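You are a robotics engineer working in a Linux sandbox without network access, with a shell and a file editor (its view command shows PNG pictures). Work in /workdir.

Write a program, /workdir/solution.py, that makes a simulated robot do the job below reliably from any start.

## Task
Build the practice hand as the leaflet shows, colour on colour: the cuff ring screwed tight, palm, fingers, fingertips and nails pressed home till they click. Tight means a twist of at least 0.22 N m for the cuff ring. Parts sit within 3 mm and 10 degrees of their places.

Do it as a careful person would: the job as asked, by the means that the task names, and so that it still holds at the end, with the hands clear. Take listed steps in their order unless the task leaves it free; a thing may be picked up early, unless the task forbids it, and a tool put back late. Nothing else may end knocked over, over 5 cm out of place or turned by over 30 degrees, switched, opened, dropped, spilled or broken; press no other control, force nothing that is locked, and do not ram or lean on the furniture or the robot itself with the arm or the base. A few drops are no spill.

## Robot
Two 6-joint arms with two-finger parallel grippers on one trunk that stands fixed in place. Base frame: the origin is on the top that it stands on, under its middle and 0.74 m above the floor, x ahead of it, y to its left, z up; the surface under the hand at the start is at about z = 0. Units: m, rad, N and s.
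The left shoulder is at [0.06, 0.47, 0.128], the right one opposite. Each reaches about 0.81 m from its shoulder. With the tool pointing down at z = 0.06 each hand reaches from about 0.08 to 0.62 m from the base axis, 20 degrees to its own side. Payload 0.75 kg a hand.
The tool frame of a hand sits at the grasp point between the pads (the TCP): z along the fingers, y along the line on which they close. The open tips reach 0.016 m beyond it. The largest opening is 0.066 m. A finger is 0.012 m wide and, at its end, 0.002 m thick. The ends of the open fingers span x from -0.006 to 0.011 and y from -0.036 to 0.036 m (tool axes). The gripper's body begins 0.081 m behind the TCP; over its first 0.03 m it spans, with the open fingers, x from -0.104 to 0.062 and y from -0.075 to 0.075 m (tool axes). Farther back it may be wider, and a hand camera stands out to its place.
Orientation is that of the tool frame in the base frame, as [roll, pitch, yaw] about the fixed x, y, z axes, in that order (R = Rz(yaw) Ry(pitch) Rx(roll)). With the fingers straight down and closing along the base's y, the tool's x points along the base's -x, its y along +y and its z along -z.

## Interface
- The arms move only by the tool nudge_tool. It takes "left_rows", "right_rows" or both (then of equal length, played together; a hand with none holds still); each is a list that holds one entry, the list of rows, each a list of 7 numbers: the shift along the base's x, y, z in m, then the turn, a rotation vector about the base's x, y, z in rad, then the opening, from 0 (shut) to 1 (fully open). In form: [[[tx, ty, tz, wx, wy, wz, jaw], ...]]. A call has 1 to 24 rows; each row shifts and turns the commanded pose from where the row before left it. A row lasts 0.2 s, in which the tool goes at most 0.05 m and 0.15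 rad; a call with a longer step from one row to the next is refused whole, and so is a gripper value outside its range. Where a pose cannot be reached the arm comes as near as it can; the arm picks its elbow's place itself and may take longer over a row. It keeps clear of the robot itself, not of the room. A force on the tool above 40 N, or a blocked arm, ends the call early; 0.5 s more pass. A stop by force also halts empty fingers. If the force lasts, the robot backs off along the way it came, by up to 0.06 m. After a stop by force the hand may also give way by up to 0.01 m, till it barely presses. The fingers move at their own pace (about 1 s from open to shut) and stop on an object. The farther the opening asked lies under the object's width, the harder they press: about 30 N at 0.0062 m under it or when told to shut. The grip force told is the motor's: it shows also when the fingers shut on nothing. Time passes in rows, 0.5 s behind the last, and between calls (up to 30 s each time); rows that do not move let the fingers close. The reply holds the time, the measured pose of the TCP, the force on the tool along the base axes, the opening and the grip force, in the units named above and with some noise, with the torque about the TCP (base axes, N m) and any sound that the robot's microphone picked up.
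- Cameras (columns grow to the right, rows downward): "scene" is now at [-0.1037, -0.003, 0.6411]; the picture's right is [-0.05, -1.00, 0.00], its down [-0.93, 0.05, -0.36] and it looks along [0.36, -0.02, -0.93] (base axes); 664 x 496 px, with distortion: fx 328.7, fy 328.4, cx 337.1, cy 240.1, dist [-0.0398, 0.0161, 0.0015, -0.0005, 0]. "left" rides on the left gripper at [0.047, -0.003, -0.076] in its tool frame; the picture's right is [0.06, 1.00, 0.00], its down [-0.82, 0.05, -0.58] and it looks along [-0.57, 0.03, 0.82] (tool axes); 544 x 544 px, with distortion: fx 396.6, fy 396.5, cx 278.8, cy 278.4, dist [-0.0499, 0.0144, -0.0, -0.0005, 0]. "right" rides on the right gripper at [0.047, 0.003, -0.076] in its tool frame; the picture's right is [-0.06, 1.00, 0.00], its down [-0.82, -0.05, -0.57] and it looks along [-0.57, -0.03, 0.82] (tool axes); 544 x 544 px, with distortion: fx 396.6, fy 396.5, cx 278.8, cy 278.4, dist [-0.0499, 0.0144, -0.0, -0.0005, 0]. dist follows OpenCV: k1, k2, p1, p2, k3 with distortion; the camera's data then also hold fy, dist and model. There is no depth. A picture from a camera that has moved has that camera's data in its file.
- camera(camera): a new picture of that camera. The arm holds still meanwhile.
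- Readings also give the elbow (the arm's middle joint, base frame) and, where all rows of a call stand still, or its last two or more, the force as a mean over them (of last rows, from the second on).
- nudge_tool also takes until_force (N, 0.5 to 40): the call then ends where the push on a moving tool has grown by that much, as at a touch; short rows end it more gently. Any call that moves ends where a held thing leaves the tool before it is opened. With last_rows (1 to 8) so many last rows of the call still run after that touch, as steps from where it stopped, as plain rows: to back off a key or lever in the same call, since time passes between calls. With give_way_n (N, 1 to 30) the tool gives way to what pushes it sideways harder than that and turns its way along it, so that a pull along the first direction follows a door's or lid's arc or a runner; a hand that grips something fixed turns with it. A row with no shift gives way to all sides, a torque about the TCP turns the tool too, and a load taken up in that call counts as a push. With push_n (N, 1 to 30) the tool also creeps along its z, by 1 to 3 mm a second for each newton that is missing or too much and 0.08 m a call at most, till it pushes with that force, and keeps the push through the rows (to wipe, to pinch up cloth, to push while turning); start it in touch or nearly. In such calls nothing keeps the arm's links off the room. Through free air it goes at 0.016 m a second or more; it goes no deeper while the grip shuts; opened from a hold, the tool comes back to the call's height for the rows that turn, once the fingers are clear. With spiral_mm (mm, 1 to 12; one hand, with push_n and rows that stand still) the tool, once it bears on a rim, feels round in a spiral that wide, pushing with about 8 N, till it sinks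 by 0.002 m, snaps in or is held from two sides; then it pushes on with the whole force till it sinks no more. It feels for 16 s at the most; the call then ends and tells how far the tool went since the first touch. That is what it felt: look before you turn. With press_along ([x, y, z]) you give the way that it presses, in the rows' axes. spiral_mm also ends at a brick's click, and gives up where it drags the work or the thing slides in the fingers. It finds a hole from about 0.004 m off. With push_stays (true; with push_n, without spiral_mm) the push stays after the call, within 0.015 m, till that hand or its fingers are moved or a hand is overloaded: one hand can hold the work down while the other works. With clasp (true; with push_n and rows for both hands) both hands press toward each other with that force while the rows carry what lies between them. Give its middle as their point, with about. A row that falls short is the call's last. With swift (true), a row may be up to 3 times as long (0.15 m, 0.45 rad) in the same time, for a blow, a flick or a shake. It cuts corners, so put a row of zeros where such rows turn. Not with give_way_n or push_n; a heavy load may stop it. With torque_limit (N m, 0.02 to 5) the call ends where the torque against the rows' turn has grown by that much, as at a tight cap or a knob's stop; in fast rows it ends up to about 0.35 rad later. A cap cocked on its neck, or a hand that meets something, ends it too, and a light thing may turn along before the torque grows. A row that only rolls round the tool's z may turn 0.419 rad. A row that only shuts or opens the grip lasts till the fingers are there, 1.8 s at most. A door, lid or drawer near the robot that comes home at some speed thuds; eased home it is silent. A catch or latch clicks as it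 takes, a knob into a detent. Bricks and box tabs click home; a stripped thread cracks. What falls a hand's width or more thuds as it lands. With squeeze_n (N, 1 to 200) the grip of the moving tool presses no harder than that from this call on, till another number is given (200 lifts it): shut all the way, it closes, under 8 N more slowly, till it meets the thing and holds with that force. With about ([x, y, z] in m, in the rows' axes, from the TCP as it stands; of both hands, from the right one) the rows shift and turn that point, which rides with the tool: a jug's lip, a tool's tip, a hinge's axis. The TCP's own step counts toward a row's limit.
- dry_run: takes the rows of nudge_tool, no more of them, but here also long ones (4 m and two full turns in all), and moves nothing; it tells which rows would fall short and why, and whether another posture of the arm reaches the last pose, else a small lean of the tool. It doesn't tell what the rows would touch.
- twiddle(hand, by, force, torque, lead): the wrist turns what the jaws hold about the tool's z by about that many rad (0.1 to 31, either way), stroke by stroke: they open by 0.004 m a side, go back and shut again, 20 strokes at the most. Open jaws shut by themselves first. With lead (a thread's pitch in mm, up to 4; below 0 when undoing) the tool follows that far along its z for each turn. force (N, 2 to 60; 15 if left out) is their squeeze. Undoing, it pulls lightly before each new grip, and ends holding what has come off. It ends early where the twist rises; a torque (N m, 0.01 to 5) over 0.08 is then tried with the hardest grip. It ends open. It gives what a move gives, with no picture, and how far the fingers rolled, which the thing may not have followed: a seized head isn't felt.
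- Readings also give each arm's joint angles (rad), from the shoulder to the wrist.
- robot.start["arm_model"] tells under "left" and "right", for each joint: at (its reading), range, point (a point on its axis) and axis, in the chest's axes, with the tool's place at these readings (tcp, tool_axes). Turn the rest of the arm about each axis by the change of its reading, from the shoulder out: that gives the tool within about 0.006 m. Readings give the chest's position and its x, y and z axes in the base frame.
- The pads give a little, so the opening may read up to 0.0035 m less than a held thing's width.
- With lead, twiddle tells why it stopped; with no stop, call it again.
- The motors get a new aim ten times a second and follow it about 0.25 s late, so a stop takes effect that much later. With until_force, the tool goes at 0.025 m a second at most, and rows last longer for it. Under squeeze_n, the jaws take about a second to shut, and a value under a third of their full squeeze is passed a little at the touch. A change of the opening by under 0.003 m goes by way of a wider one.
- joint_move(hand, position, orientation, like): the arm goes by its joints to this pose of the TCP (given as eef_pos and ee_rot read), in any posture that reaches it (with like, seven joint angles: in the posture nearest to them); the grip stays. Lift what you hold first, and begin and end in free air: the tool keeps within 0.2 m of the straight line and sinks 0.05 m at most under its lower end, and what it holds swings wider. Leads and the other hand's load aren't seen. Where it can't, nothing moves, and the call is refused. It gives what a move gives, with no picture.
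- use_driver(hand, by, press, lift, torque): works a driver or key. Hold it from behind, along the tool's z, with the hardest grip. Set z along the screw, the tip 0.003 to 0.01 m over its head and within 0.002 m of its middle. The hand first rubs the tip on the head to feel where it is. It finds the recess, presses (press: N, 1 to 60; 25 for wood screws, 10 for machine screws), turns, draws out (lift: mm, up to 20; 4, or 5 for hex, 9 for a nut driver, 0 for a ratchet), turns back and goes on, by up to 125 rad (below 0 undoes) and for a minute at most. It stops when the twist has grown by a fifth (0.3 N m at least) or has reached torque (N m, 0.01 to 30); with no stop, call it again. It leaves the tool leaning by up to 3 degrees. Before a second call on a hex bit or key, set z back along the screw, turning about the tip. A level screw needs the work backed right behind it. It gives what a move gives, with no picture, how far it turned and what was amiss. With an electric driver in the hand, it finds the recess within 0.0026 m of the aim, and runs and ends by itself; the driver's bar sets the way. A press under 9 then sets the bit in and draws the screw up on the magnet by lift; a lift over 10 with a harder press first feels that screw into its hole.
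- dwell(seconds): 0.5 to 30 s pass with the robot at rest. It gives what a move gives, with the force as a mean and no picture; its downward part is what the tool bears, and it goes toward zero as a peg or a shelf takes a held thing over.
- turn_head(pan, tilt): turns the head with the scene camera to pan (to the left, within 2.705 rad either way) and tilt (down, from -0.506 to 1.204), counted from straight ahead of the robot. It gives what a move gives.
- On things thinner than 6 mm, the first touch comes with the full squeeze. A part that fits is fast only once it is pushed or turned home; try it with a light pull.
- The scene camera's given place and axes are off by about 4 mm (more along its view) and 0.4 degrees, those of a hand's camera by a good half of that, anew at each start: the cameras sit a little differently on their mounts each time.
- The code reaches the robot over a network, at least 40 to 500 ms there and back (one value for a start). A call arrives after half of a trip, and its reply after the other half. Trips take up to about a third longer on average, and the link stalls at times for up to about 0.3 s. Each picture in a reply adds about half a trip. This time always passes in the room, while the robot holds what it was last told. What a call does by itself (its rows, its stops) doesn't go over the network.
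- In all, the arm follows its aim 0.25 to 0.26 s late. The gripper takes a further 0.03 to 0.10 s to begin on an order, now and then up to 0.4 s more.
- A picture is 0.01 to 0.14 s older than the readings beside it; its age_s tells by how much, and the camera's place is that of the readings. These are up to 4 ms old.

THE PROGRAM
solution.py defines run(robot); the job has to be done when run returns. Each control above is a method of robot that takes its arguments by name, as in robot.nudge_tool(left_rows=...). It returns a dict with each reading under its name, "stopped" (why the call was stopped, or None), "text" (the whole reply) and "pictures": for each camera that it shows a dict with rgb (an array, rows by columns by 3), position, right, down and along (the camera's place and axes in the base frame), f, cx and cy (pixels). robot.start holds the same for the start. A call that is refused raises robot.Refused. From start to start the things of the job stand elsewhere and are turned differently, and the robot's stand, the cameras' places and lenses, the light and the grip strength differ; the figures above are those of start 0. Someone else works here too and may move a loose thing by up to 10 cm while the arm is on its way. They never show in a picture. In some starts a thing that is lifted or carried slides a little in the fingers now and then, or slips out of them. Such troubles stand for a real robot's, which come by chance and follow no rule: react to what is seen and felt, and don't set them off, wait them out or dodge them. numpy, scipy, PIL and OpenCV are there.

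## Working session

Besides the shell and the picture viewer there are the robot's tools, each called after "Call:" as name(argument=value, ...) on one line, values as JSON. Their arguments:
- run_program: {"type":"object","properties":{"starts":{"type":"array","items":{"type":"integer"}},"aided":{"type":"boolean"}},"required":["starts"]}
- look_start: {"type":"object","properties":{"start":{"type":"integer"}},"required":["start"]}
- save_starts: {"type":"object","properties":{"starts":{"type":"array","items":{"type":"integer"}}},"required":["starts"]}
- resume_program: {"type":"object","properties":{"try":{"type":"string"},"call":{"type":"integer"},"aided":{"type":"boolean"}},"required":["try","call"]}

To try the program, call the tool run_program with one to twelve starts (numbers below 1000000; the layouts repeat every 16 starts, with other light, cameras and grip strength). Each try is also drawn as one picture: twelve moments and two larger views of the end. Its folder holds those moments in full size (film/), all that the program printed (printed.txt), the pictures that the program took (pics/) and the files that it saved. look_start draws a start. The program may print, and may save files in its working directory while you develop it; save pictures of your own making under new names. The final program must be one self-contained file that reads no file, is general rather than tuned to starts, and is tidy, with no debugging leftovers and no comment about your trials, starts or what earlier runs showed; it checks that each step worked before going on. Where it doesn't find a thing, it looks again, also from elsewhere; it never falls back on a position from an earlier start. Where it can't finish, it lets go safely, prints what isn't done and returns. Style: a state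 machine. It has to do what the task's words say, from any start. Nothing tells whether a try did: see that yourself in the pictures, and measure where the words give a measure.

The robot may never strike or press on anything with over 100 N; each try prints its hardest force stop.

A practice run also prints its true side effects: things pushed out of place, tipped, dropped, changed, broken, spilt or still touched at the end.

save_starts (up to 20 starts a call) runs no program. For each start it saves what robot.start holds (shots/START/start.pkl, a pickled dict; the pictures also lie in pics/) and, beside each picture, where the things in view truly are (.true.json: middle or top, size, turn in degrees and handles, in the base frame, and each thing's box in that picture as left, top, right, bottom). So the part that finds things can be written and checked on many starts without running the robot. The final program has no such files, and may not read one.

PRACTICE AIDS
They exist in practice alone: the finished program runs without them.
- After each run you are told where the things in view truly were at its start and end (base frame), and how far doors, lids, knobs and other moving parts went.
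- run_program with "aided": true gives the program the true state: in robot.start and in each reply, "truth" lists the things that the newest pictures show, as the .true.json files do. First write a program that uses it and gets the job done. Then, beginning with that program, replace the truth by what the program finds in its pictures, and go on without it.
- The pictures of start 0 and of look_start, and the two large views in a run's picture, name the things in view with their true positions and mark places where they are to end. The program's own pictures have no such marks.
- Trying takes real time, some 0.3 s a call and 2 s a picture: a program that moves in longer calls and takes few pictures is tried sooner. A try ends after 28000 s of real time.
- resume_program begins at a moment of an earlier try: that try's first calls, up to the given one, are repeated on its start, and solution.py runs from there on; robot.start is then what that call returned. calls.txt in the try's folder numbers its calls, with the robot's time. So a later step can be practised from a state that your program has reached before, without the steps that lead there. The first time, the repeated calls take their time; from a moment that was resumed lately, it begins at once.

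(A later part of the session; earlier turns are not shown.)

View /workdir/v/scenes2.png

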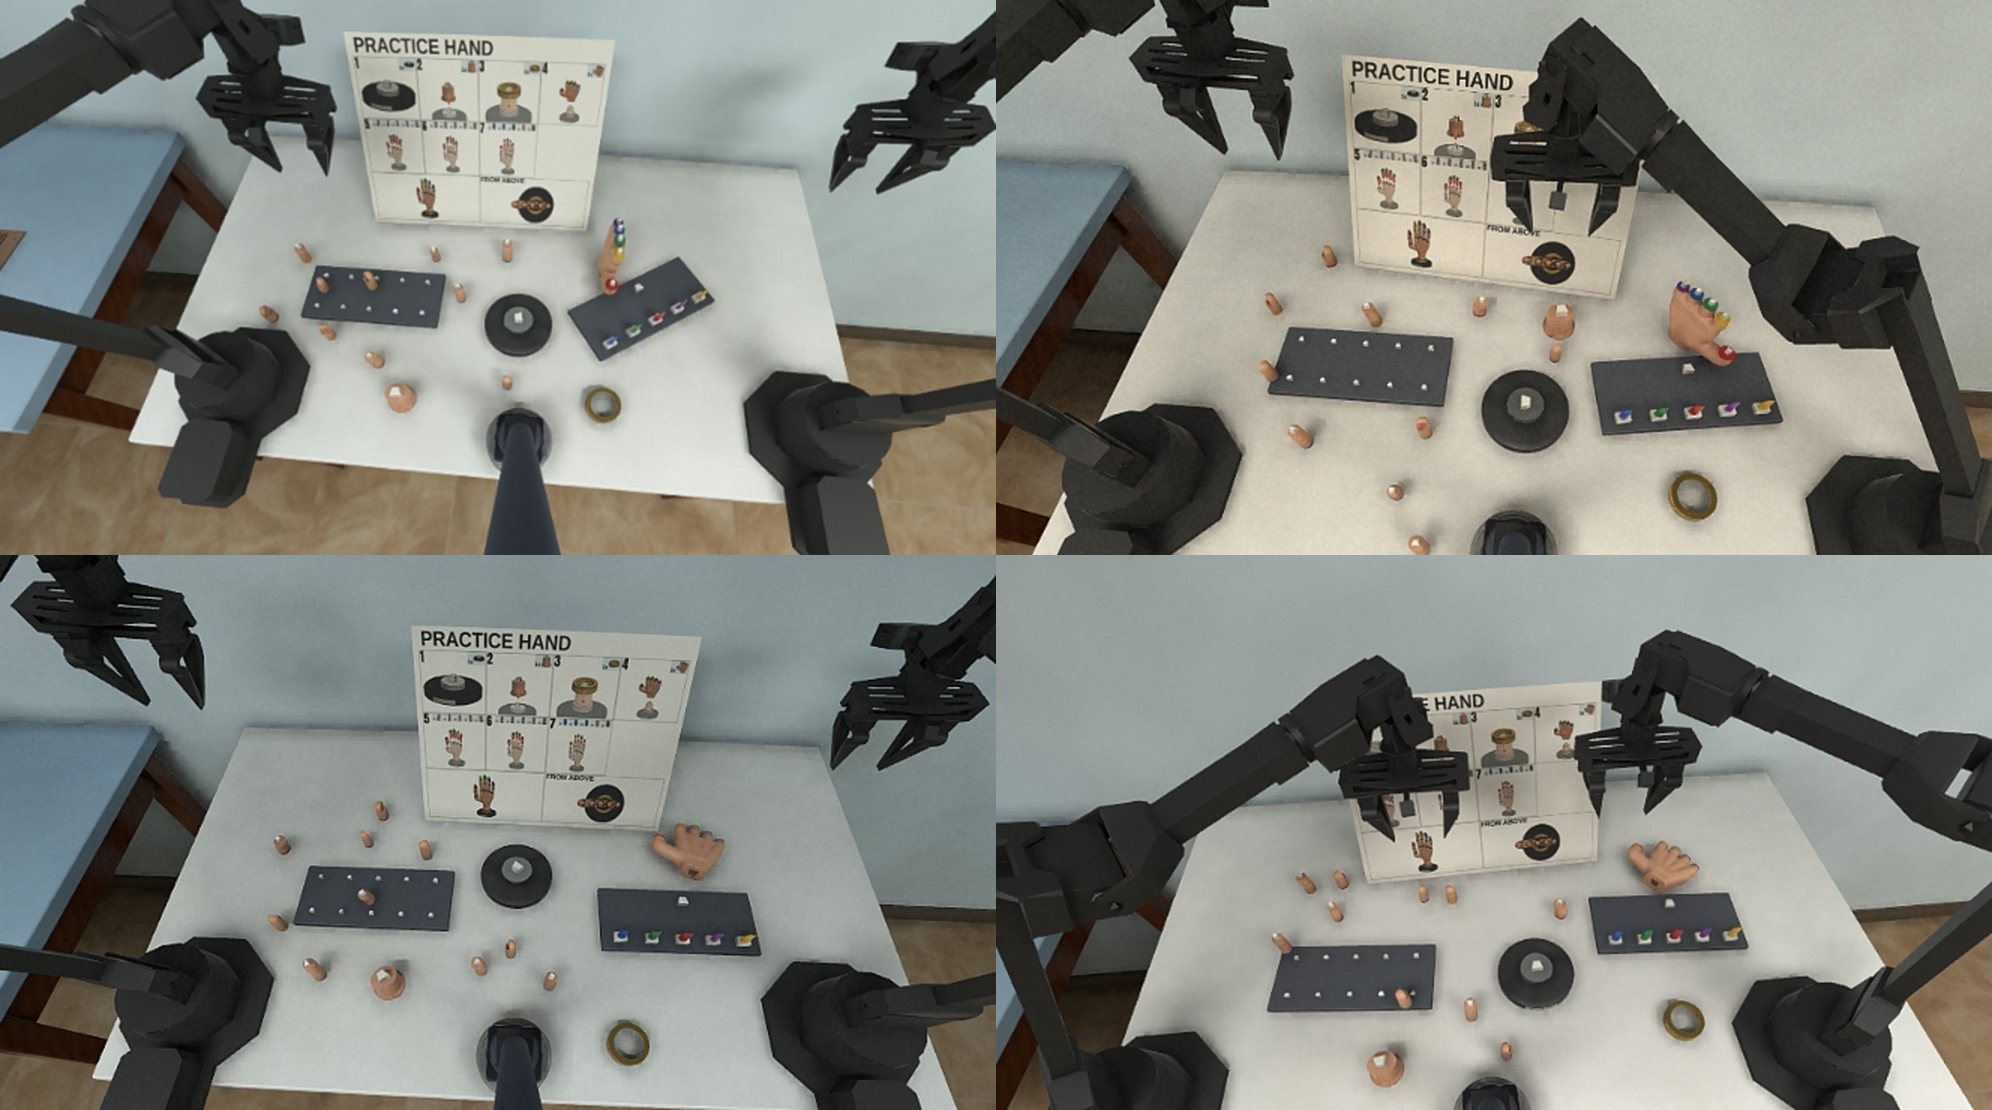

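View /workdir/v/scenes3.png

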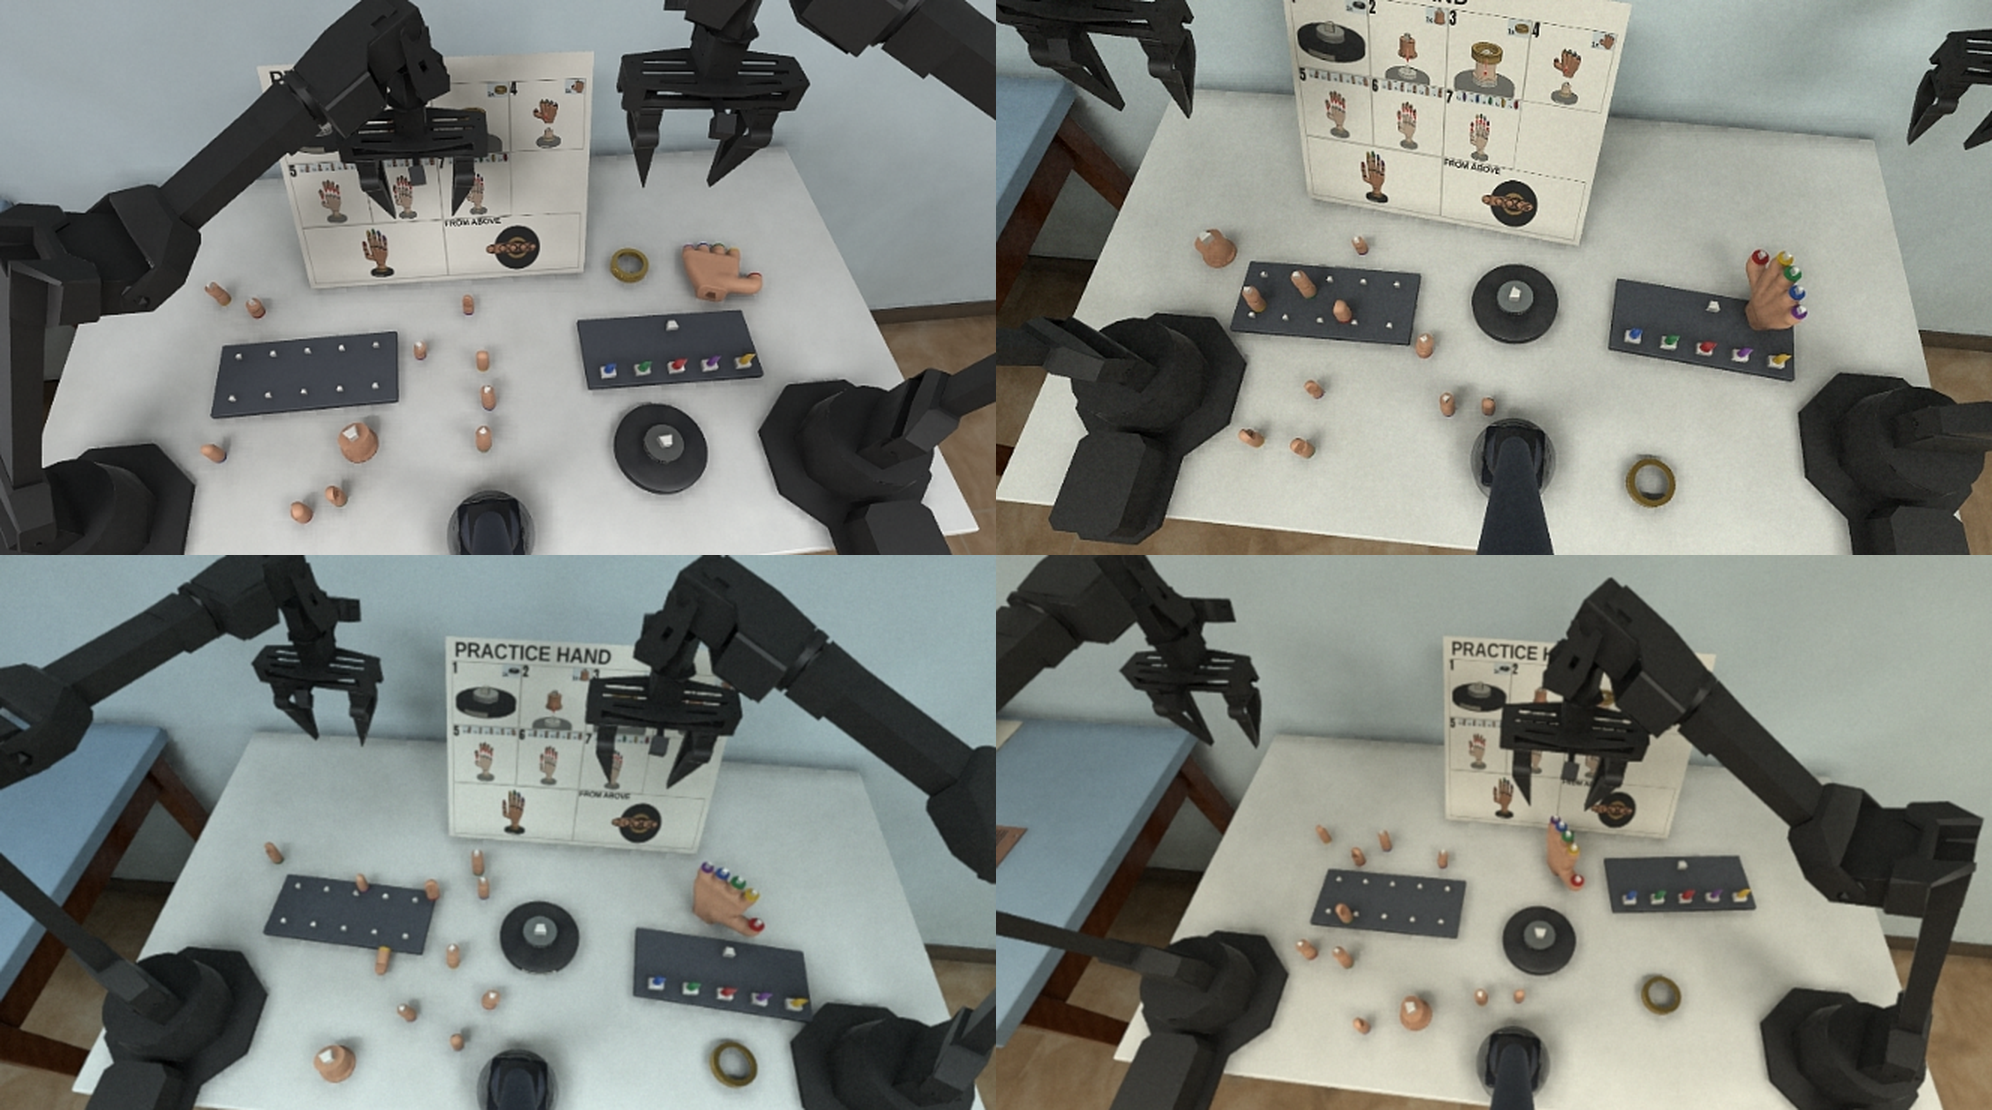

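```bash
cd /workdir; python3 -c "
import json,glob,pickle
for s in range(16):
    T={}
    for c in ['scene','left','right']:
        for t in json.load(open(f'shots/{s}/pics/000_{c}.true.json'))['things']:
            T[t['name']]=t
    st=pickle.load(open(f'shots/{s}/start.pkl','rb'))
    print('START',s,len(T), st['head pan, tilt'], st['pictures']['scene']['position'], st['left_eef_pos'], st['right_eef_pos'], st['arm_model']['left']['point'][0])
    print('  ',' | '.join(n.replace('-banded','').replace('practice hand ','').replace('finger','f').replace(' piece','')+' %.2f,%.2f'%tuple(t['centre'][:2])+(' z%.3f'%t['foot_top_z'][0] if abs(t['foot_top_z'][0])>0.0001 and 'nail' not in n else '')+(' TILT%d'%t['tilt'] if t['tilt'] else '')+(' y%d'%t['yaw'] if 'base' in n or 'nail' in n or 'palm' in n else '') for n,t in T.items() if not ('nail' in n and 'red' not in n)))
"
```

```text
START 0 16 [-0.054, 1.201] [-0.1037 -0.003   0.6411] [0.2792, 0.3119, 0.3069] [0.2864, 0.0089, 0.2109] [0.06, 0.47, -0.048]
   base 0.16,-0.01 y76 | wrist 0.10,0.12 | cuff ring 0.31,-0.04 | palm 0.07,-0.29 y-166 | red f 0.05,0.22 | red ftip 0.15,0.19 | red nail tip 0.23,-0.23 y-88 | yellow f 0.26,0.13 z0.010 | yellow ftip 0.20,0.23 z0.010 | green f 0.35,0.02 | green ftip 0.35,0.21 | blue f 0.37,0.39 | blue ftip 0.35,0.06
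START 1 16 [0.03, 1.052] [-0.0931  0.002   0.6501] [0.3723, 0.1888, 0.2123] [0.3275, -0.1286, 0.2128] [0.06, 0.47, -0.048]
   base 0.25,0.00 y-44 | wrist 0.02,0.18 | cuff ring 0.08,-0.31 | palm 0.35,-0.26 y-95 | red f 0.37,0.19 | red ftip 0.17,0.12 | red nail tip 0.16,-0.28 y-93 | yellow f 0.06,0.29 | yellow ftip 0.36,-0.07 | green f 0.09,0.23 | green ftip 0.33,0.39 | blue f 0.36,0.30 | blue ftip 0.10,0.03
START 2 16 [0.295, 1.148] [-0.1024  0.0175  0.6441] [0.3477, 0.0571, 0.2109] [0.3131, -0.2777, 0.335] [0.06, 0.47, -0.048]
   base 0.13,0.05 y1 | wrist 0.25,0.14 | cuff ring 0.34,0.31 | palm 0.01,0.25 y69 | red f 0.23,-0.28 | red ftip 0.26,-0.23 | red nail tip 0.17,0.26 y87 | yellow f 0.10,-0.23 z0.010 | yellow ftip 0.01,-0.14 | green f 0.03,0.11 | green ftip 0.17,-0.04 | blue f 0.27,0.07 | blue ftip 0.25,-0.11
START 3 16 [-0.131, 1.065] [-0.0945 -0.0086  0.6493] [0.3577, 0.4198, 0.3155] [0.3948, -0.4702, 0.2023] [0.06, 0.47, -0.048]
   base 0.27,0.01 y-141 | wrist 0.14,0.13 | cuff ring 0.16,-0.23 | palm 0.23,-0.48 y117 | red f 0.47,0.33 | red ftip 0.35,0.22 | red nail tip 0.23,-0.23 y-90 | yellow f 0.02,0.29 | yellow ftip -0.00,0.19 | green f 0.34,0.26 z-0.003 TILT91 | green ftip 0.10,0.26 | blue f 0.36,0.41 | blue ftip 0.28,0.42
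START 4 16 [-0.145, 1.038] [-0.0928 -0.0097  0.6511] [0.375, 0.1828, 0.2124] [0.3387, -0.091, 0.2118] [0.06, 0.47, -0.048]
   base 0.23,-0.03 y4 | wrist 0.06,0.20 | cuff ring 0.03,-0.12 | palm 0.36,-0.16 y85 | red f 0.37,0.23 | red ftip 0.29,0.22 z0.010 | red nail tip 0.22,-0.29 y-89 | yellow f 0.16,0.07 | yellow ftip 0.08,0.29 | green f 0.28,0.09 | green ftip 0.37,0.07 | blue f 0.35,-0.07 | blue ftip 0.32,0.32 z-0.002 TILT90
START 5 16 [0.072, 1.133] [-0.0989  0.0044  0.645 ] [0.3403, 0.4254, 0.2755] [0.3946, -0.4699, 0.2022] [0.06, 0.47, -0.048]
   base 0.14,0.02 y178 | wrist 0.05,-0.12 | cuff ring 0.03,-0.28 | palm 0.34,-0.27 y-82 | red f 0.11,0.22 | red ftip 0.29,-0.07 | red nail tip 0.19,-0.23 y-90 | yellow f 0.38,0.06 | yellow ftip 0.38,0.21 | green f 0.18,0.42 | green ftip 0.26,0.20 z0.010 | blue f 0.13,-0.08 | blue ftip 0.19,0.15 z0.010
START 6 16 [0.056, 1.171] [-0.1015  0.0033  0.6427] [0.3355, 0.4498, 0.3159] [0.3947, -0.4694, 0.2021] [0.06, 0.47, -0.048]
   base 0.20,0.04 y-90 | wrist 0.01,0.19 | cuff ring 0.10,0.15 | palm 0.13,-0.24 y-86 | red f 0.12,0.23 | red ftip 0.33,0.00 | red nail tip 0.25,-0.21 y-75 | yellow f 0.32,0.21 z0.010 | yellow ftip 0.31,0.47 | green f 0.27,0.16 z0.010 | green ftip 0.38,0.47 | blue f 0.30,0.25 z0.010 | blue ftip 0.32,0.10
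START 7 16 [0.024, 1.141] [-0.0993  0.0015  0.6444] [0.2862, 0.208, 0.2888] [0.3478, -0.05, 0.2095] [0.06, 0.47, -0.048]
   base 0.17,0.01 y-103 | wrist 0.09,0.23 | cuff ring 0.08,-0.32 | palm 0.38,-0.29 z0.010 y-103 | red f 0.39,0.09 | red ftip 0.40,0.19 | red nail tip 0.30,-0.27 y-80 | yellow f 0.09,0.15 | yellow ftip 0.03,-0.07 | green f 0.06,0.34 | green ftip 0.33,0.11 | blue f 0.28,-0.02 | blue ftip 0.37,-0.04
START 8 16 [0.093, 1.201] [-0.1039  0.0052  0.641 ] [0.3221, 0.3357, 0.2351] [0.3943, -0.4694, 0.2018] [0.06, 0.47, -0.048]
   base 0.21,0.02 y8 | wrist 0.06,0.20 | cuff ring 0.07,-0.13 | palm 0.33,-0.14 y-2 | red f 0.12,0.25 | red ftip 0.19,0.46 | red nail tip 0.24,-0.22 y-57 | yellow f 0.32,0.43 | yellow ftip 0.16,0.35 | green f 0.35,0.05 | green ftip 0.26,0.29 z0.010 | blue f 0.26,0.13 | blue ftip 0.10,0.03 | purple f 0.34,0.18 | purple ftip 0.25,0.38 z0.010 | f board 0.25,0.28
START 9 16 [0.08, 1.056] [-0.0935  0.0054  0.65  ] [0.3837, 0.3345, 0.2742] [0.3496, -0.0309, 0.2103] [0.06, 0.47, -0.048]
   base 0.20,-0.00 y180 | wrist 0.34,-0.04 | cuff ring 0.09,-0.22 | palm 0.32,-0.24 y39 | red f 0.36,0.07 | red ftip 0.44,0.33 | red nail tip 0.20,-0.23 y-81 | yellow f 0.33,0.23 | yellow ftip 0.34,0.39 | green f 0.00,0.11 | green ftip 0.15,0.13 | blue f 0.13,0.29 | blue ftip 0.21,0.36 z0.010
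START 10 16 [0.044, 1.11] [-0.0971  0.0027  0.6464] [0.3468, 0.4208, 0.3082] [0.3944, -0.47, 0.2021] [0.06, 0.47, -0.048]
   base 0.30,0.01 y52 | wrist 0.10,0.19 | cuff ring 0.03,-0.16 | palm 0.37,-0.29 z-0.010 TILT95 y-108 | red f 0.34,0.42 | red ftip 0.42,0.25 | red nail tip 0.19,-0.26 y-90 | yellow f 0.13,0.06 | yellow ftip 0.19,0.38 | green f 0.11,0.30 | green ftip 0.34,0.16 | blue f 0.11,-0.05 | blue ftip 0.16,0.01
START 11 16 [-0.094, 1.004] [-0.0902 -0.0065  0.6535] [0.3443, 0.0725, 0.2103] [0.3572, -0.2149, 0.212] [0.06, 0.47, -0.048]
   base 0.21,-0.09 y-89 | wrist 0.08,0.14 | cuff ring 0.11,-0.29 | palm 0.41,-0.34 z-0.010 TILT95 y-137 | red f 0.32,-0.14 | red ftip 0.42,0.23 | red nail tip 0.24,-0.32 y-93 | yellow f 0.41,0.29 | yellow ftip 0.37,0.04 | green f 0.15,0.02 | green ftip 0.18,0.12 z0.010 | blue f 0.29,0.31 z0.010 | blue ftip 0.09,-0.03
START 12 16 [-0.108, 1.089] [-0.0959 -0.007   0.6477] [0.3495, 0.0444, 0.2109] [0.2824, -0.2139, 0.2987] [0.06, 0.47, -0.048]
   base 0.09,-0.23 y93 | wrist 0.14,0.16 | cuff ring 0.39,-0.25 | palm 0.36,-0.39 z-0.005 TILT93 y72 | red f 0.36,0.32 | red ftip 0.05,0.23 | red nail tip 0.20,-0.28 y-91 | yellow f 0.39,0.37 | yellow ftip 0.24,-0.01 | green f 0.12,-0.00 | green ftip 0.07,0.18 | blue f 0.18,-0.01 | blue ftip 0.14,0.34
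START 13 16 [0.08, 1.201] [-0.1038  0.0045  0.641 ] [0.2701, 0.3796, 0.2828] [0.3945, -0.4691, 0.2019] [0.06, 0.47, -0.048]
   base 0.22,0.02 y167 | wrist 0.27,0.46 | cuff ring -0.01,-0.17 | palm 0.25,-0.32 z0.010 y-169 | red f 0.14,0.13 | red ftip 0.18,0.25 z0.010 | red nail tip 0.17,-0.24 y-95 | yellow f 0.19,0.37 z0.010 | yellow ftip 0.00,0.33 | green f 0.21,0.30 z0.010 | green ftip -0.01,0.26 | blue f 0.07,0.09 | blue ftip 0.07,0.04
START 14 16 [0.098, 1.059] [-0.094   0.0065  0.6497] [0.4149, 0.2824, 0.2115] [0.3327, -0.1174, 0.253] [0.06, 0.47, -0.048]
   base 0.23,-0.01 y-87 | wrist 0.02,0.24 | cuff ring 0.06,-0.28 | palm 0.29,-0.29 y49 | red f 0.12,0.05 | red ftip 0.29,0.16 z0.010 | red nail tip 0.16,-0.28 y-94 | yellow f 0.18,0.11 | yellow ftip 0.17,0.21 z-0.002 TILT90 | green f 0.34,0.09 | green ftip 0.34,0.43 | blue f 0.30,0.08 | blue ftip 0.06,0.09
START 15 16 [0.106, 1.096] [-0.0965  0.0068  0.6473] [0.3596, 0.4334, 0.2471] [0.2854, -0.0334, 0.261] [0.06, 0.47, -0.048]
   base 0.20,-0.02 y91 | wrist 0.06,0.15 | cuff ring 0.13,-0.22 | palm 0.34,-0.06 y26 | red f 0.14,0.35 | red ftip 0.33,0.31 | red nail tip 0.30,-0.27 y-82 | yellow f 0.09,0.06 | yellow ftip 0.37,0.39 | green f 0.13,0.28 | green ftip 0.21,0.30 z0.010 | blue f 0.36,0.27 | blue ftip 0.03,0.23
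```

Call:
look_start(start=8)

```text
clock: 0.0
left_eef_pos: [0.3221, 0.3357, 0.2351]
left_ee_rot: [3.133, -0.016, 3.138]
left_wrist_force: [-0.7, -0.4, -0.4]
left_torque: [-0.01, -0.06, 0.0]
left_grip_width: 0.066
left_gripper_force: 0.0
left_joint angles: [0.473, -0.202, 0.0, 1.77, 0.0, 1.592, 0.469]
left_elbow: [0.0579, 0.471, 0.4339]
right_eef_pos: [0.3943, -0.4694, 0.2018]
right_ee_rot: [-3.142, -0.019, 3.142]
right_wrist_force: [-0.4, -0.4, 0.4]
right_torque: [0.04, -0.04, 0.0]
right_grip_width: 0.066
right_gripper_force: 0.0
right_joint angles: [0.002, -0.065, 0.0, 1.735, 0.0, 1.492, 0.002]
right_elbow: [0.1, -0.47, 0.431]
chest position: [0.0, 0.0, 0.128]
chest axes: [[1.0, 0.0, 0.0], [0.0, 1.0, 0.0], [0.0, 0.0, 1.0]]
head pan, tilt: [0.093, 1.201]
pictures: runs/002_start8/pics/000_scene.png, runs/002_start8/pics/000_right.png, runs/002_start8/pics/000_left.png
```

```bash
cd /workdir; python3 -c "
import json
for c in ['scene','left','right']:
  for t in json.load(open(f'shots/8/pics/000_{c}.true.json'))['things']:
    if c!='scene': print(c,t)
"
```

```text
left {'name': 'practice hand base', 'centre': [0.211, 0.017, 0.019], 'size': [0.12, 0.12, 0.038], 'yaw': 8.0, 'tilt': 0, 'foot_top_z': [0.0, 0.038]}
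left {'name': 'wrist piece', 'centre': [0.059, 0.199, 0.025], 'size': [0.049, 0.049, 0.049], 'yaw': -80.0, 'tilt': 0, 'foot_top_z': [0.0, 0.049]}
left {'name': 'cuff ring', 'centre': [0.075, -0.132, 0.008], 'size': [0.058, 0.058, 0.015], 'yaw': -136.0, 'tilt': 0, 'foot_top_z': [0.0, 0.015]}
left {'name': 'palm piece', 'centre': [0.331, -0.139, 0.055], 'size': [0.123, 0.032, 0.109], 'yaw': -2.0, 'tilt': 0, 'foot_top_z': [0.0, 0.109]}
left {'name': 'red-banded finger', 'centre': [0.119, 0.254, 0.019], 'size': [0.026, 0.021, 0.037], 'yaw': -90.0, 'tilt': 0, 'foot_top_z': [0.0, 0.037]}
left {'name': 'red-banded fingertip', 'centre': [0.189, 0.464, 0.018], 'size': [0.02, 0.02, 0.036], 'yaw': 10.0, 'tilt': 0, 'foot_top_z': [0.0, 0.036]}
left {'name': 'red nail tip', 'centre': [0.236, -0.224, 0.03], 'size': [0.017, 0.007, 0.036], 'yaw': -57.0, 'tilt': 0, 'foot_top_z': [0.012, 0.048]}
left {'name': 'yellow-banded finger', 'centre': [0.318, 0.435, 0.025], 'size': [0.022, 0.018, 0.049], 'yaw': 70.0, 'tilt': 0, 'foot_top_z': [0.0, 0.049], 'box': [394, 69, 435, 107]}
left {'name': 'yellow-banded fingertip', 'centre': [0.162, 0.347, 0.02], 'size': [0.018, 0.017, 0.04], 'yaw': -74.0, 'tilt': 0, 'foot_top_z': [0.0, 0.04]}
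left {'name': 'green-banded finger', 'centre': [0.353, 0.049, 0.027], 'size': [0.02, 0.019, 0.054], 'yaw': 158.0, 'tilt': 0, 'foot_top_z': [0.0, 0.054]}
left {'name': 'green-banded fingertip', 'centre': [0.263, 0.289, 0.032], 'size': [0.018, 0.018, 0.043], 'yaw': -130.0, 'tilt': 0, 'foot_top_z': [0.01, 0.053]}
left {'name': 'blue-banded finger', 'centre': [0.257, 0.126, 0.026], 'size': [0.02, 0.018, 0.051], 'yaw': 134.0, 'tilt': 0, 'foot_top_z': [0.0, 0.051]}
left {'name': 'blue-banded fingertip', 'centre': [0.098, 0.026, 0.021], 'size': [0.017, 0.017, 0.041], 'yaw': 69.0, 'tilt': 0, 'foot_top_z': [0.0, 0.041]}
left {'name': 'purple-banded finger', 'centre': [0.339, 0.185, 0.02], 'size': [0.022, 0.016, 0.04], 'yaw': -165.0, 'tilt': 0, 'foot_top_z': [0.0, 0.04], 'box': [24, 85, 73, 116]}
left {'name': 'purple-banded fingertip', 'centre': [0.249, 0.376, 0.028], 'size': [0.016, 0.016, 0.036], 'yaw': -143.0, 'tilt': 0, 'foot_top_z': [0.01, 0.046]}
left {'name': 'finger board', 'centre': [0.247, 0.285, 0.009], 'size': [0.25, 0.11, 0.017], 'yaw': -90.0, 'tilt': 0, 'foot_top_z': [0.0, 0.017], 'box': [-1, -3, 390, 59]}
right {'name': 'practice hand base', 'centre': [0.211, 0.017, 0.019], 'size': [0.12, 0.12, 0.038], 'yaw': 8.0, 'tilt': 0, 'foot_top_z': [0.0, 0.038]}
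right {'name': 'wrist piece', 'centre': [0.059, 0.199, 0.025], 'size': [0.049, 0.049, 0.049], 'yaw': -80.0, 'tilt': 0, 'foot_top_z': [0.0, 0.049]}
right {'name': 'cuff ring', 'centre': [0.075, -0.132, 0.008], 'size': [0.058, 0.058, 0.015], 'yaw': -136.0, 'tilt': 0, 'foot_top_z': [0.0, 0.015]}
right {'name': 'palm piece', 'centre': [0.331, -0.139, 0.055], 'size': [0.123, 0.032, 0.109], 'yaw': -2.0, 'tilt': 0, 'foot_top_z': [0.0, 0.109]}
right {'name': 'red-banded finger', 'centre': [0.119, 0.254, 0.019], 'size': [0.026, 0.021, 0.037], 'yaw': -90.0, 'tilt': 0, 'foot_top_z': [0.0, 0.037]}
right {'name': 'red-banded fingertip', 'centre': [0.189, 0.464, 0.018], 'size': [0.02, 0.02, 0.036], 'yaw': 10.0, 'tilt': 0, 'foot_top_z': [0.0, 0.036]}
right {'name': 'red nail tip', 'centre': [0.236, -0.224, 0.03], 'size': [0.017, 0.007, 0.036], 'yaw': -57.0, 'tilt': 0, 'foot_top_z': [0.012, 0.048]}
right {'name': 'yellow-banded finger', 'centre': [0.318, 0.435, 0.025], 'size': [0.022, 0.018, 0.049], 'yaw': 70.0, 'tilt': 0, 'foot_top_z': [0.0, 0.049]}
right {'name': 'yellow-banded fingertip', 'centre': [0.162, 0.347, 0.02], 'size': [0.018, 0.017, 0.04], 'yaw': -74.0, 'tilt': 0, 'foot_top_z': [0.0, 0.04]}
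right {'name': 'green-banded finger', 'centre': [0.353, 0.049, 0.027], 'size': [0.02, 0.019, 0.054], 'yaw': 158.0, 'tilt': 0, 'foot_top_z': [0.0, 0.054]}
right {'name': 'green-banded fingertip', 'centre': [0.263, 0.289, 0.032], 'size': [0.018, 0.018, 0.043], 'yaw': -130.0, 'tilt': 0, 'foot_top_z': [0.01, 0.053]}
right {'name': 'blue-banded finger', 'centre': [0.257, 0.126, 0.026], 'size': [0.02, 0.018, 0.051], 'yaw': 134.0, 'tilt': 0, 'foot_top_z': [0.0, 0.051]}
right {'name': 'blue-banded fingertip', 'centre': [0.098, 0.026, 0.021], 'size': [0.017, 0.017, 0.041], 'yaw': 69.0, 'tilt': 0, 'foot_top_z': [0.0, 0.041]}
right {'name': 'purple-banded finger', 'centre': [0.339, 0.185, 0.02], 'size': [0.022, 0.016, 0.04], 'yaw': -165.0, 'tilt': 0, 'foot_top_z': [0.0, 0.04]}
right {'name': 'purple-banded fingertip', 'centre': [0.249, 0.376, 0.028], 'size': [0.016, 0.016, 0.036], 'yaw': -143.0, 'tilt': 0, 'foot_top_z': [0.01, 0.046]}
right {'name': 'finger board', 'centre': [0.247, 0.285, 0.009], 'size': [0.25, 0.11, 0.017], 'yaw': -90.0, 'tilt': 0, 'foot_top_z': [0.0, 0.017]}
```

View /workdir/runs/002_start8/pics/000_scene.png

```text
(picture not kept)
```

```bash
cd /workdir; cat > lib0.py <<'E'
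import numpy as np, pickle, time
from scipy.spatial.transform import Rotation as Rot
def Rof(r,h): return Rot.from_euler('xyz',r[h+'_ee_rot']).as_matrix()
def Pof(r,h): return np.array(r[h+'_eef_pos'],float)
DOWN=np.diag([-1.,1,-1])
def Rz(a): return Rot.from_euler('z',a).as_matrix()
def Ry(a): return Rot.from_euler('y',a).as_matrix()
def Rx(a): return Rot.from_euler('x',a).as_matrix()
class Bot:
    def __init__(s,robot):
        s.robot=robot; s.r=robot.start; s.log=[]
        s.p={h:Pof(s.r,h) for h in('left','right')}
        s.R={h:Rof(s.r,h) for h in('left','right')}
        s.j={h:min(1,s.r[h+'_grip_width']/0.066) for h in('left','right')}
        s.log.append(('start',s.r))
    def rows(s,h,p,R,jaw,v=0.04,w=0.14):
        d=p-s.p[h]; rv=Rot.from_matrix(R@s.R[h].T).as_rotvec()
        n=max(1,int(np.ceil(max(np.linalg.norm(d)/v,np.linalg.norm(rv)/w))))
        return [list(map(float,np.r_[d/n,rv/n,jaw]))]*n
    def go(s,h,p=None,R=None,jaw=None,v=0.04,w=0.14,tag='go',**kw):
        p=s.p[h] if p is None else np.array(p,float); R=s.R[h] if R is None else R
        jaw=s.j[h] if jaw is None else jaw
        rows=s.rows(h,p,R,jaw,v,w)
        for i in range(0,len(rows),24):
            s.r=s.robot.nudge_tool(**{h+'_rows':[rows[i:i+24]]},**kw)
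            s.log.append((tag,s.r))
            if s.r['stopped']: print('STOP',s.r['stopped']); break
        s.p[h]=p; s.R[h]=R; s.j[h]=jaw
        e=Pof(s.r,h)-p; er=Rot.from_matrix(Rof(s.r,h)@R.T).as_rotvec()
        print(tag,h,np.round(p,3),'err mm',np.round(e*1e3,1),'deg',np.round(np.degrees(er),1),'F',s.r[h+'_wrist_force'],'q',s.r[h+'_joint angles'],'w',s.r[h+'_grip_width'],list(s.r['pictures']),s.r['clock'])
        return s.r
    def pic(s,c,tag='pic'):
        s.r=s.robot.camera(camera=c); s.log.append((tag,s.r)); return s.r['pictures'][c]
    def save(s): pickle.dump(s.log,open('log.pkl','wb'))
E
cat > solution.py <<'E'
import sys,os
sys.path.insert(0,'/workdir')
from lib0 import *
def run(robot):
    print(os.getcwd(), sys.version, [m for m in dir(robot) if not m.startswith('_')])
    b=Bot(robot)
    t=time.time()
    # right camera reads the leaflet
    b.go('right',[0.3,-0.25,0.25],DOWN)
    print(b.r['text']); print(b.r.keys())
    b.go('right',[0.30,-0.04,0.22],Ry(-0.5)@DOWN)
    b.pic('right'); print(b.r['text'])
    for y,z in [(0.08,0.22),(-0.04,0.22),(-0.08,0.15),(0.08,0.15)]:
        b.go('right',[0.38,y,z],Ry(-0.6)@DOWN)
        b.pic('right')
    print(time.time()-t)
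    b.save()
E
```

```text
(no output)
```

Call:
run_program(starts=[8], aided=true)

```text
start 8: the program ran to its end; ended at 10 s after 11 calls; force stops 0; side effects: none; picture: runs/003_start8/film.png
truly, at the start (base frame, m): practice hand base middle [0.211, 0.017, 0.019], turned 8.0 degrees; wrist piece middle [0.059, 0.199, 0.025], turned -80.0 degrees; cuff ring middle [0.075, -0.132, 0.008], turned -136.0 degrees; palm piece middle [0.331, -0.139, 0.055], turned -2.0 degrees; red-banded finger middle [0.119, 0.254, 0.019], turned -90.0 degrees; red-banded fingertip middle [0.189, 0.464, 0.018], turned 10.0 degrees; red nail tip middle [0.236, -0.224, 0.03], turned -57.0 degrees; yellow-banded finger middle [0.318, 0.435, 0.025], turned 70.0 degrees; yellow-banded fingertip middle [0.162, 0.347, 0.02], turned -74.0 degrees; green-banded finger middle [0.353, 0.049, 0.027], turned 158.0 degrees; green-banded fingertip middle [0.263, 0.289, 0.032], turned -130.0 degrees; blue-banded finger middle [0.257, 0.126, 0.026], turned 134.0 degrees; blue-banded fingertip middle [0.098, 0.026, 0.021], turned 69.0 degrees; purple-banded finger middle [0.339, 0.185, 0.02], turned -165.0 degrees; purple-banded fingertip middle [0.249, 0.376, 0.028], turned -143.0 degrees; finger board middle [0.247, 0.285, 0.009], turned -90.0 degrees
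truly, at the end (base frame, m): practice hand base middle [0.211, 0.017, 0.019], turned 8.0 degrees; wrist piece middle [0.059, 0.199, 0.025], turned -80.0 degrees; cuff ring middle [0.075, -0.132, 0.008], turned -136.0 degrees; palm piece middle [0.331, -0.139, 0.055], turned -2.0 degrees; red-banded finger middle [0.119, 0.254, 0.019], turned -90.0 degrees; red-banded fingertip middle [0.189, 0.464, 0.018], turned 10.0 degrees; red nail tip middle [0.236, -0.224, 0.03], turned -57.0 degrees; yellow-banded finger middle [0.318, 0.435, 0.025], turned 70.0 degrees; yellow-banded fingertip middle [0.162, 0.347, 0.02], turned -74.0 degrees; green-banded finger middle [0.353, 0.049, 0.027], turned 158.0 degrees; green-banded fingertip middle [0.263, 0.289, 0.032], turned -130.0 degrees; blue-banded finger middle [0.257, 0.126, 0.026], turned 134.0 degrees; blue-banded fingertip middle [0.098, 0.026, 0.021], turned 69.0 degrees; purple-banded finger middle [0.339, 0.185, 0.02], turned -165.0 degrees; purple-banded fingertip middle [0.249, 0.376, 0.028], turned -143.0 degrees; leaflet middle [0.518, 0.112, 0.133], turned -88.0 degrees
/workdir/runs/003_start8 3.13.15 (main, Aug  5 2026, 12:25:43) [GCC 15.3.0] ['Refused', 'start']
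go right [ 0.3  -0.25  0.25] err mm [-2.1 -3.1 -1.4] deg [-0.7  0.1 -0. ] F [-3.8, -3.8, -3.1] q [0.745, -0.117, 0.0, 1.637, -0.009, 1.632, 0.744] w 0.066 [] 2.0
clock: 2.0
left_eef_pos: [0.3222, 0.3357, 0.2351]
left_ee_rot: [3.133, -0.014, 3.138]
left_wrist_force: [0.9, 0.9, 0.0]
left_torque: [0.05, 0.08, -0.03]
left_grip_width: 0.066
left_gripper_force: 0.1
left_joint angles: [0.473, -0.202, 0.0, 1.772, -0.002, 1.592, 0.469]
left_elbow: [0.0579, 0.471, 0.4339]
right_eef_pos: [0.2979, -0.2531, 0.2486]
right_ee_rot: [-3.129, -0.001, 3.141]
right_wrist_force: [-3.8, -3.8, -3.1]
right_torque: [0.06, -0.03, 0.07]
right_grip_width: 0.066
right_gripper_force: 0.1
right_joint angles: [0.745, -0.117, 0.0, 1.637, -0.009, 1.632, 0.744]
right_elbow: [0.0781, -0.454, 0.4329]
right joints allow a turn about the tool's z of: [2.269, -3.665]
chest position: [0.0, 0.0, 0.128]
chest axes: [[1.0, 0.0, 0.0], [0.0, 1.0, 0.0], [0.0, 0.0, 1.0]]
head pan, tilt: [0.093, 1.201]
dict_keys(['stopped', 'text', 'clock', 'left_eef_pos', 'left_ee_rot', 'left_wrist_force', 'left_torque', 'left_grip_width', 'left_gripper_force', 'left_joint angles', 'left_elbow', 'right_eef_pos', 'right_ee_rot', 'right_wrist_force', 'right_torque', 'right_grip_width', 'right_gripper_force', 'right_joint angles', 'right_elbow', "right joints allow a turn about the tool's z of", 'chest position', 'chest axes', 'head pan, tilt', 'truth', 'pictures'])
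go right [ 0.3  -0.04  0.22] err mm [-0.5 -2.5 -7.4] deg [-1.4 -0.1  0. ] F [-2.9, -7.3, -3.3] q [1.25, 0.335, 0.0, 1.248, -0.485, 1.428, 1.279] w 0.066 [] 3.8
taken
go right [0.38 0.08 0.22] err mm [-25.8 -35.4  -8.6] deg [-1.4  1.6  0.2] F [-1.9, -6.2, -1.6] q [1.225, 0.908, 0.0, 0.276, -0.548, 1.737, 1.059] w 0.066 [] 5.2
go right [ 0.38 -0.04  0.22] err mm [-23.7 -32.   -9.3] deg [-1.8  1.8 -0. ] F [3.5, 7.2, 2.4] q [1.133, 0.3, 0.0, 1.332, -0.541, 1.312, 1.211] w 0.066 [] 7.0
go right [ 0.38 -0.08  0.15] err mm [-26.  -32.8  -8.1] deg [-1.7  1.9 -0. ] F [3.1, 7.2, -0.3] q [1.094, 0.22, 0.0, 1.682, -0.592, 1.063, 1.332] w 0.066 [] 8.3
go right [0.38 0.08 0.15] err mm [-22.7 -39.6  -8.3] deg [-1.5  1.5 -0.3] F [-3.8, -9.3, -1.8] q [1.22, 0.756, 0.0, 0.803, -0.552, 1.417, 1.257] w 0.066 [] 9.8
13.099632978439331
```

```bash
cd /workdir; ls runs/003_start8 runs/003_start8/*/; cat runs/003_start8/calls.txt; cat > mont.py <<'E'
import sys,glob
from PIL import Image, ImageDraw
def mont(files,out,cols=3,scale=1.0,rot=False,crop=None):
    ims=[]
    for f in files:
        im=Image.open(f).convert('RGB')
        if crop: im=im.crop(crop)
        if rot: im=im.rotate(180)
        im=im.resize((int(im.width*scale),int(im.height*scale)),Image.LANCZOS)
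        ImageDraw.Draw(im).text((3,3),f.split('/')[-1],fill=(255,255,0))
        ims.append(im)
    w=max(i.width for i in ims);h=max(i.height for i in ims)
    W=Image.new('RGB',(w*cols,h*((len(ims)+cols-1)//cols)))
    for k,i in enumerate(ims): W.paste(i,((k%cols)*w,(k//cols)*h))
    W.save(out)
if __name__=='__main__':
    import argparse
    a=argparse.ArgumentParser(); a.add_argument('files',nargs='+'); a.add_argument('-c',type=int,default=3); a.add_argument('-s',type=float,default=1); a.add_argument('-r',action='store_true'); a.add_argument('-o',default='v/m.png'); a.add_argument('--crop',type=int,nargs=4)
    a=a.parse_args(); mont(a.files,a.o,a.c,a.s,a.r,a.crop)
E
python3 mont.py $(ls runs/003_start8/pics/*right.png | tail -4) -c 2 -s 1.6 -r
```

```text
runs/003_start8:
calls.txt
film
film.png
log.pkl
pics
printed.txt
solution.py

runs/003_start8/film/:
00_0s.png
01_0s.png
02_0s.png
03_5s.png
04_5s.png
05_5s.png
06_5s.png
07_5s.png
08_5s.png
09_10s.png
10_10s.png
11_10s.png

runs/003_start8/pics/:
000_left.json
000_left.png
000_right.json
000_right.png
000_scene.json
000_scene.png
003_right.json
003_right.png
006_right.json
006_right.png
008_right.json
008_right.png
010_right.json
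010_right.png
012_right.json
012_right.png
1 2.0 s nudge_tool
2 3.8 s nudge_tool
3 3.9 s camera
4 5.2 s nudge_tool
5 5.3 s camera
6 7.0 s nudge_tool
7 7.1 s camera
8 8.3 s nudge_tool
9 8.4 s camera
10 9.8 s nudge_tool
11 9.9 s camera
```

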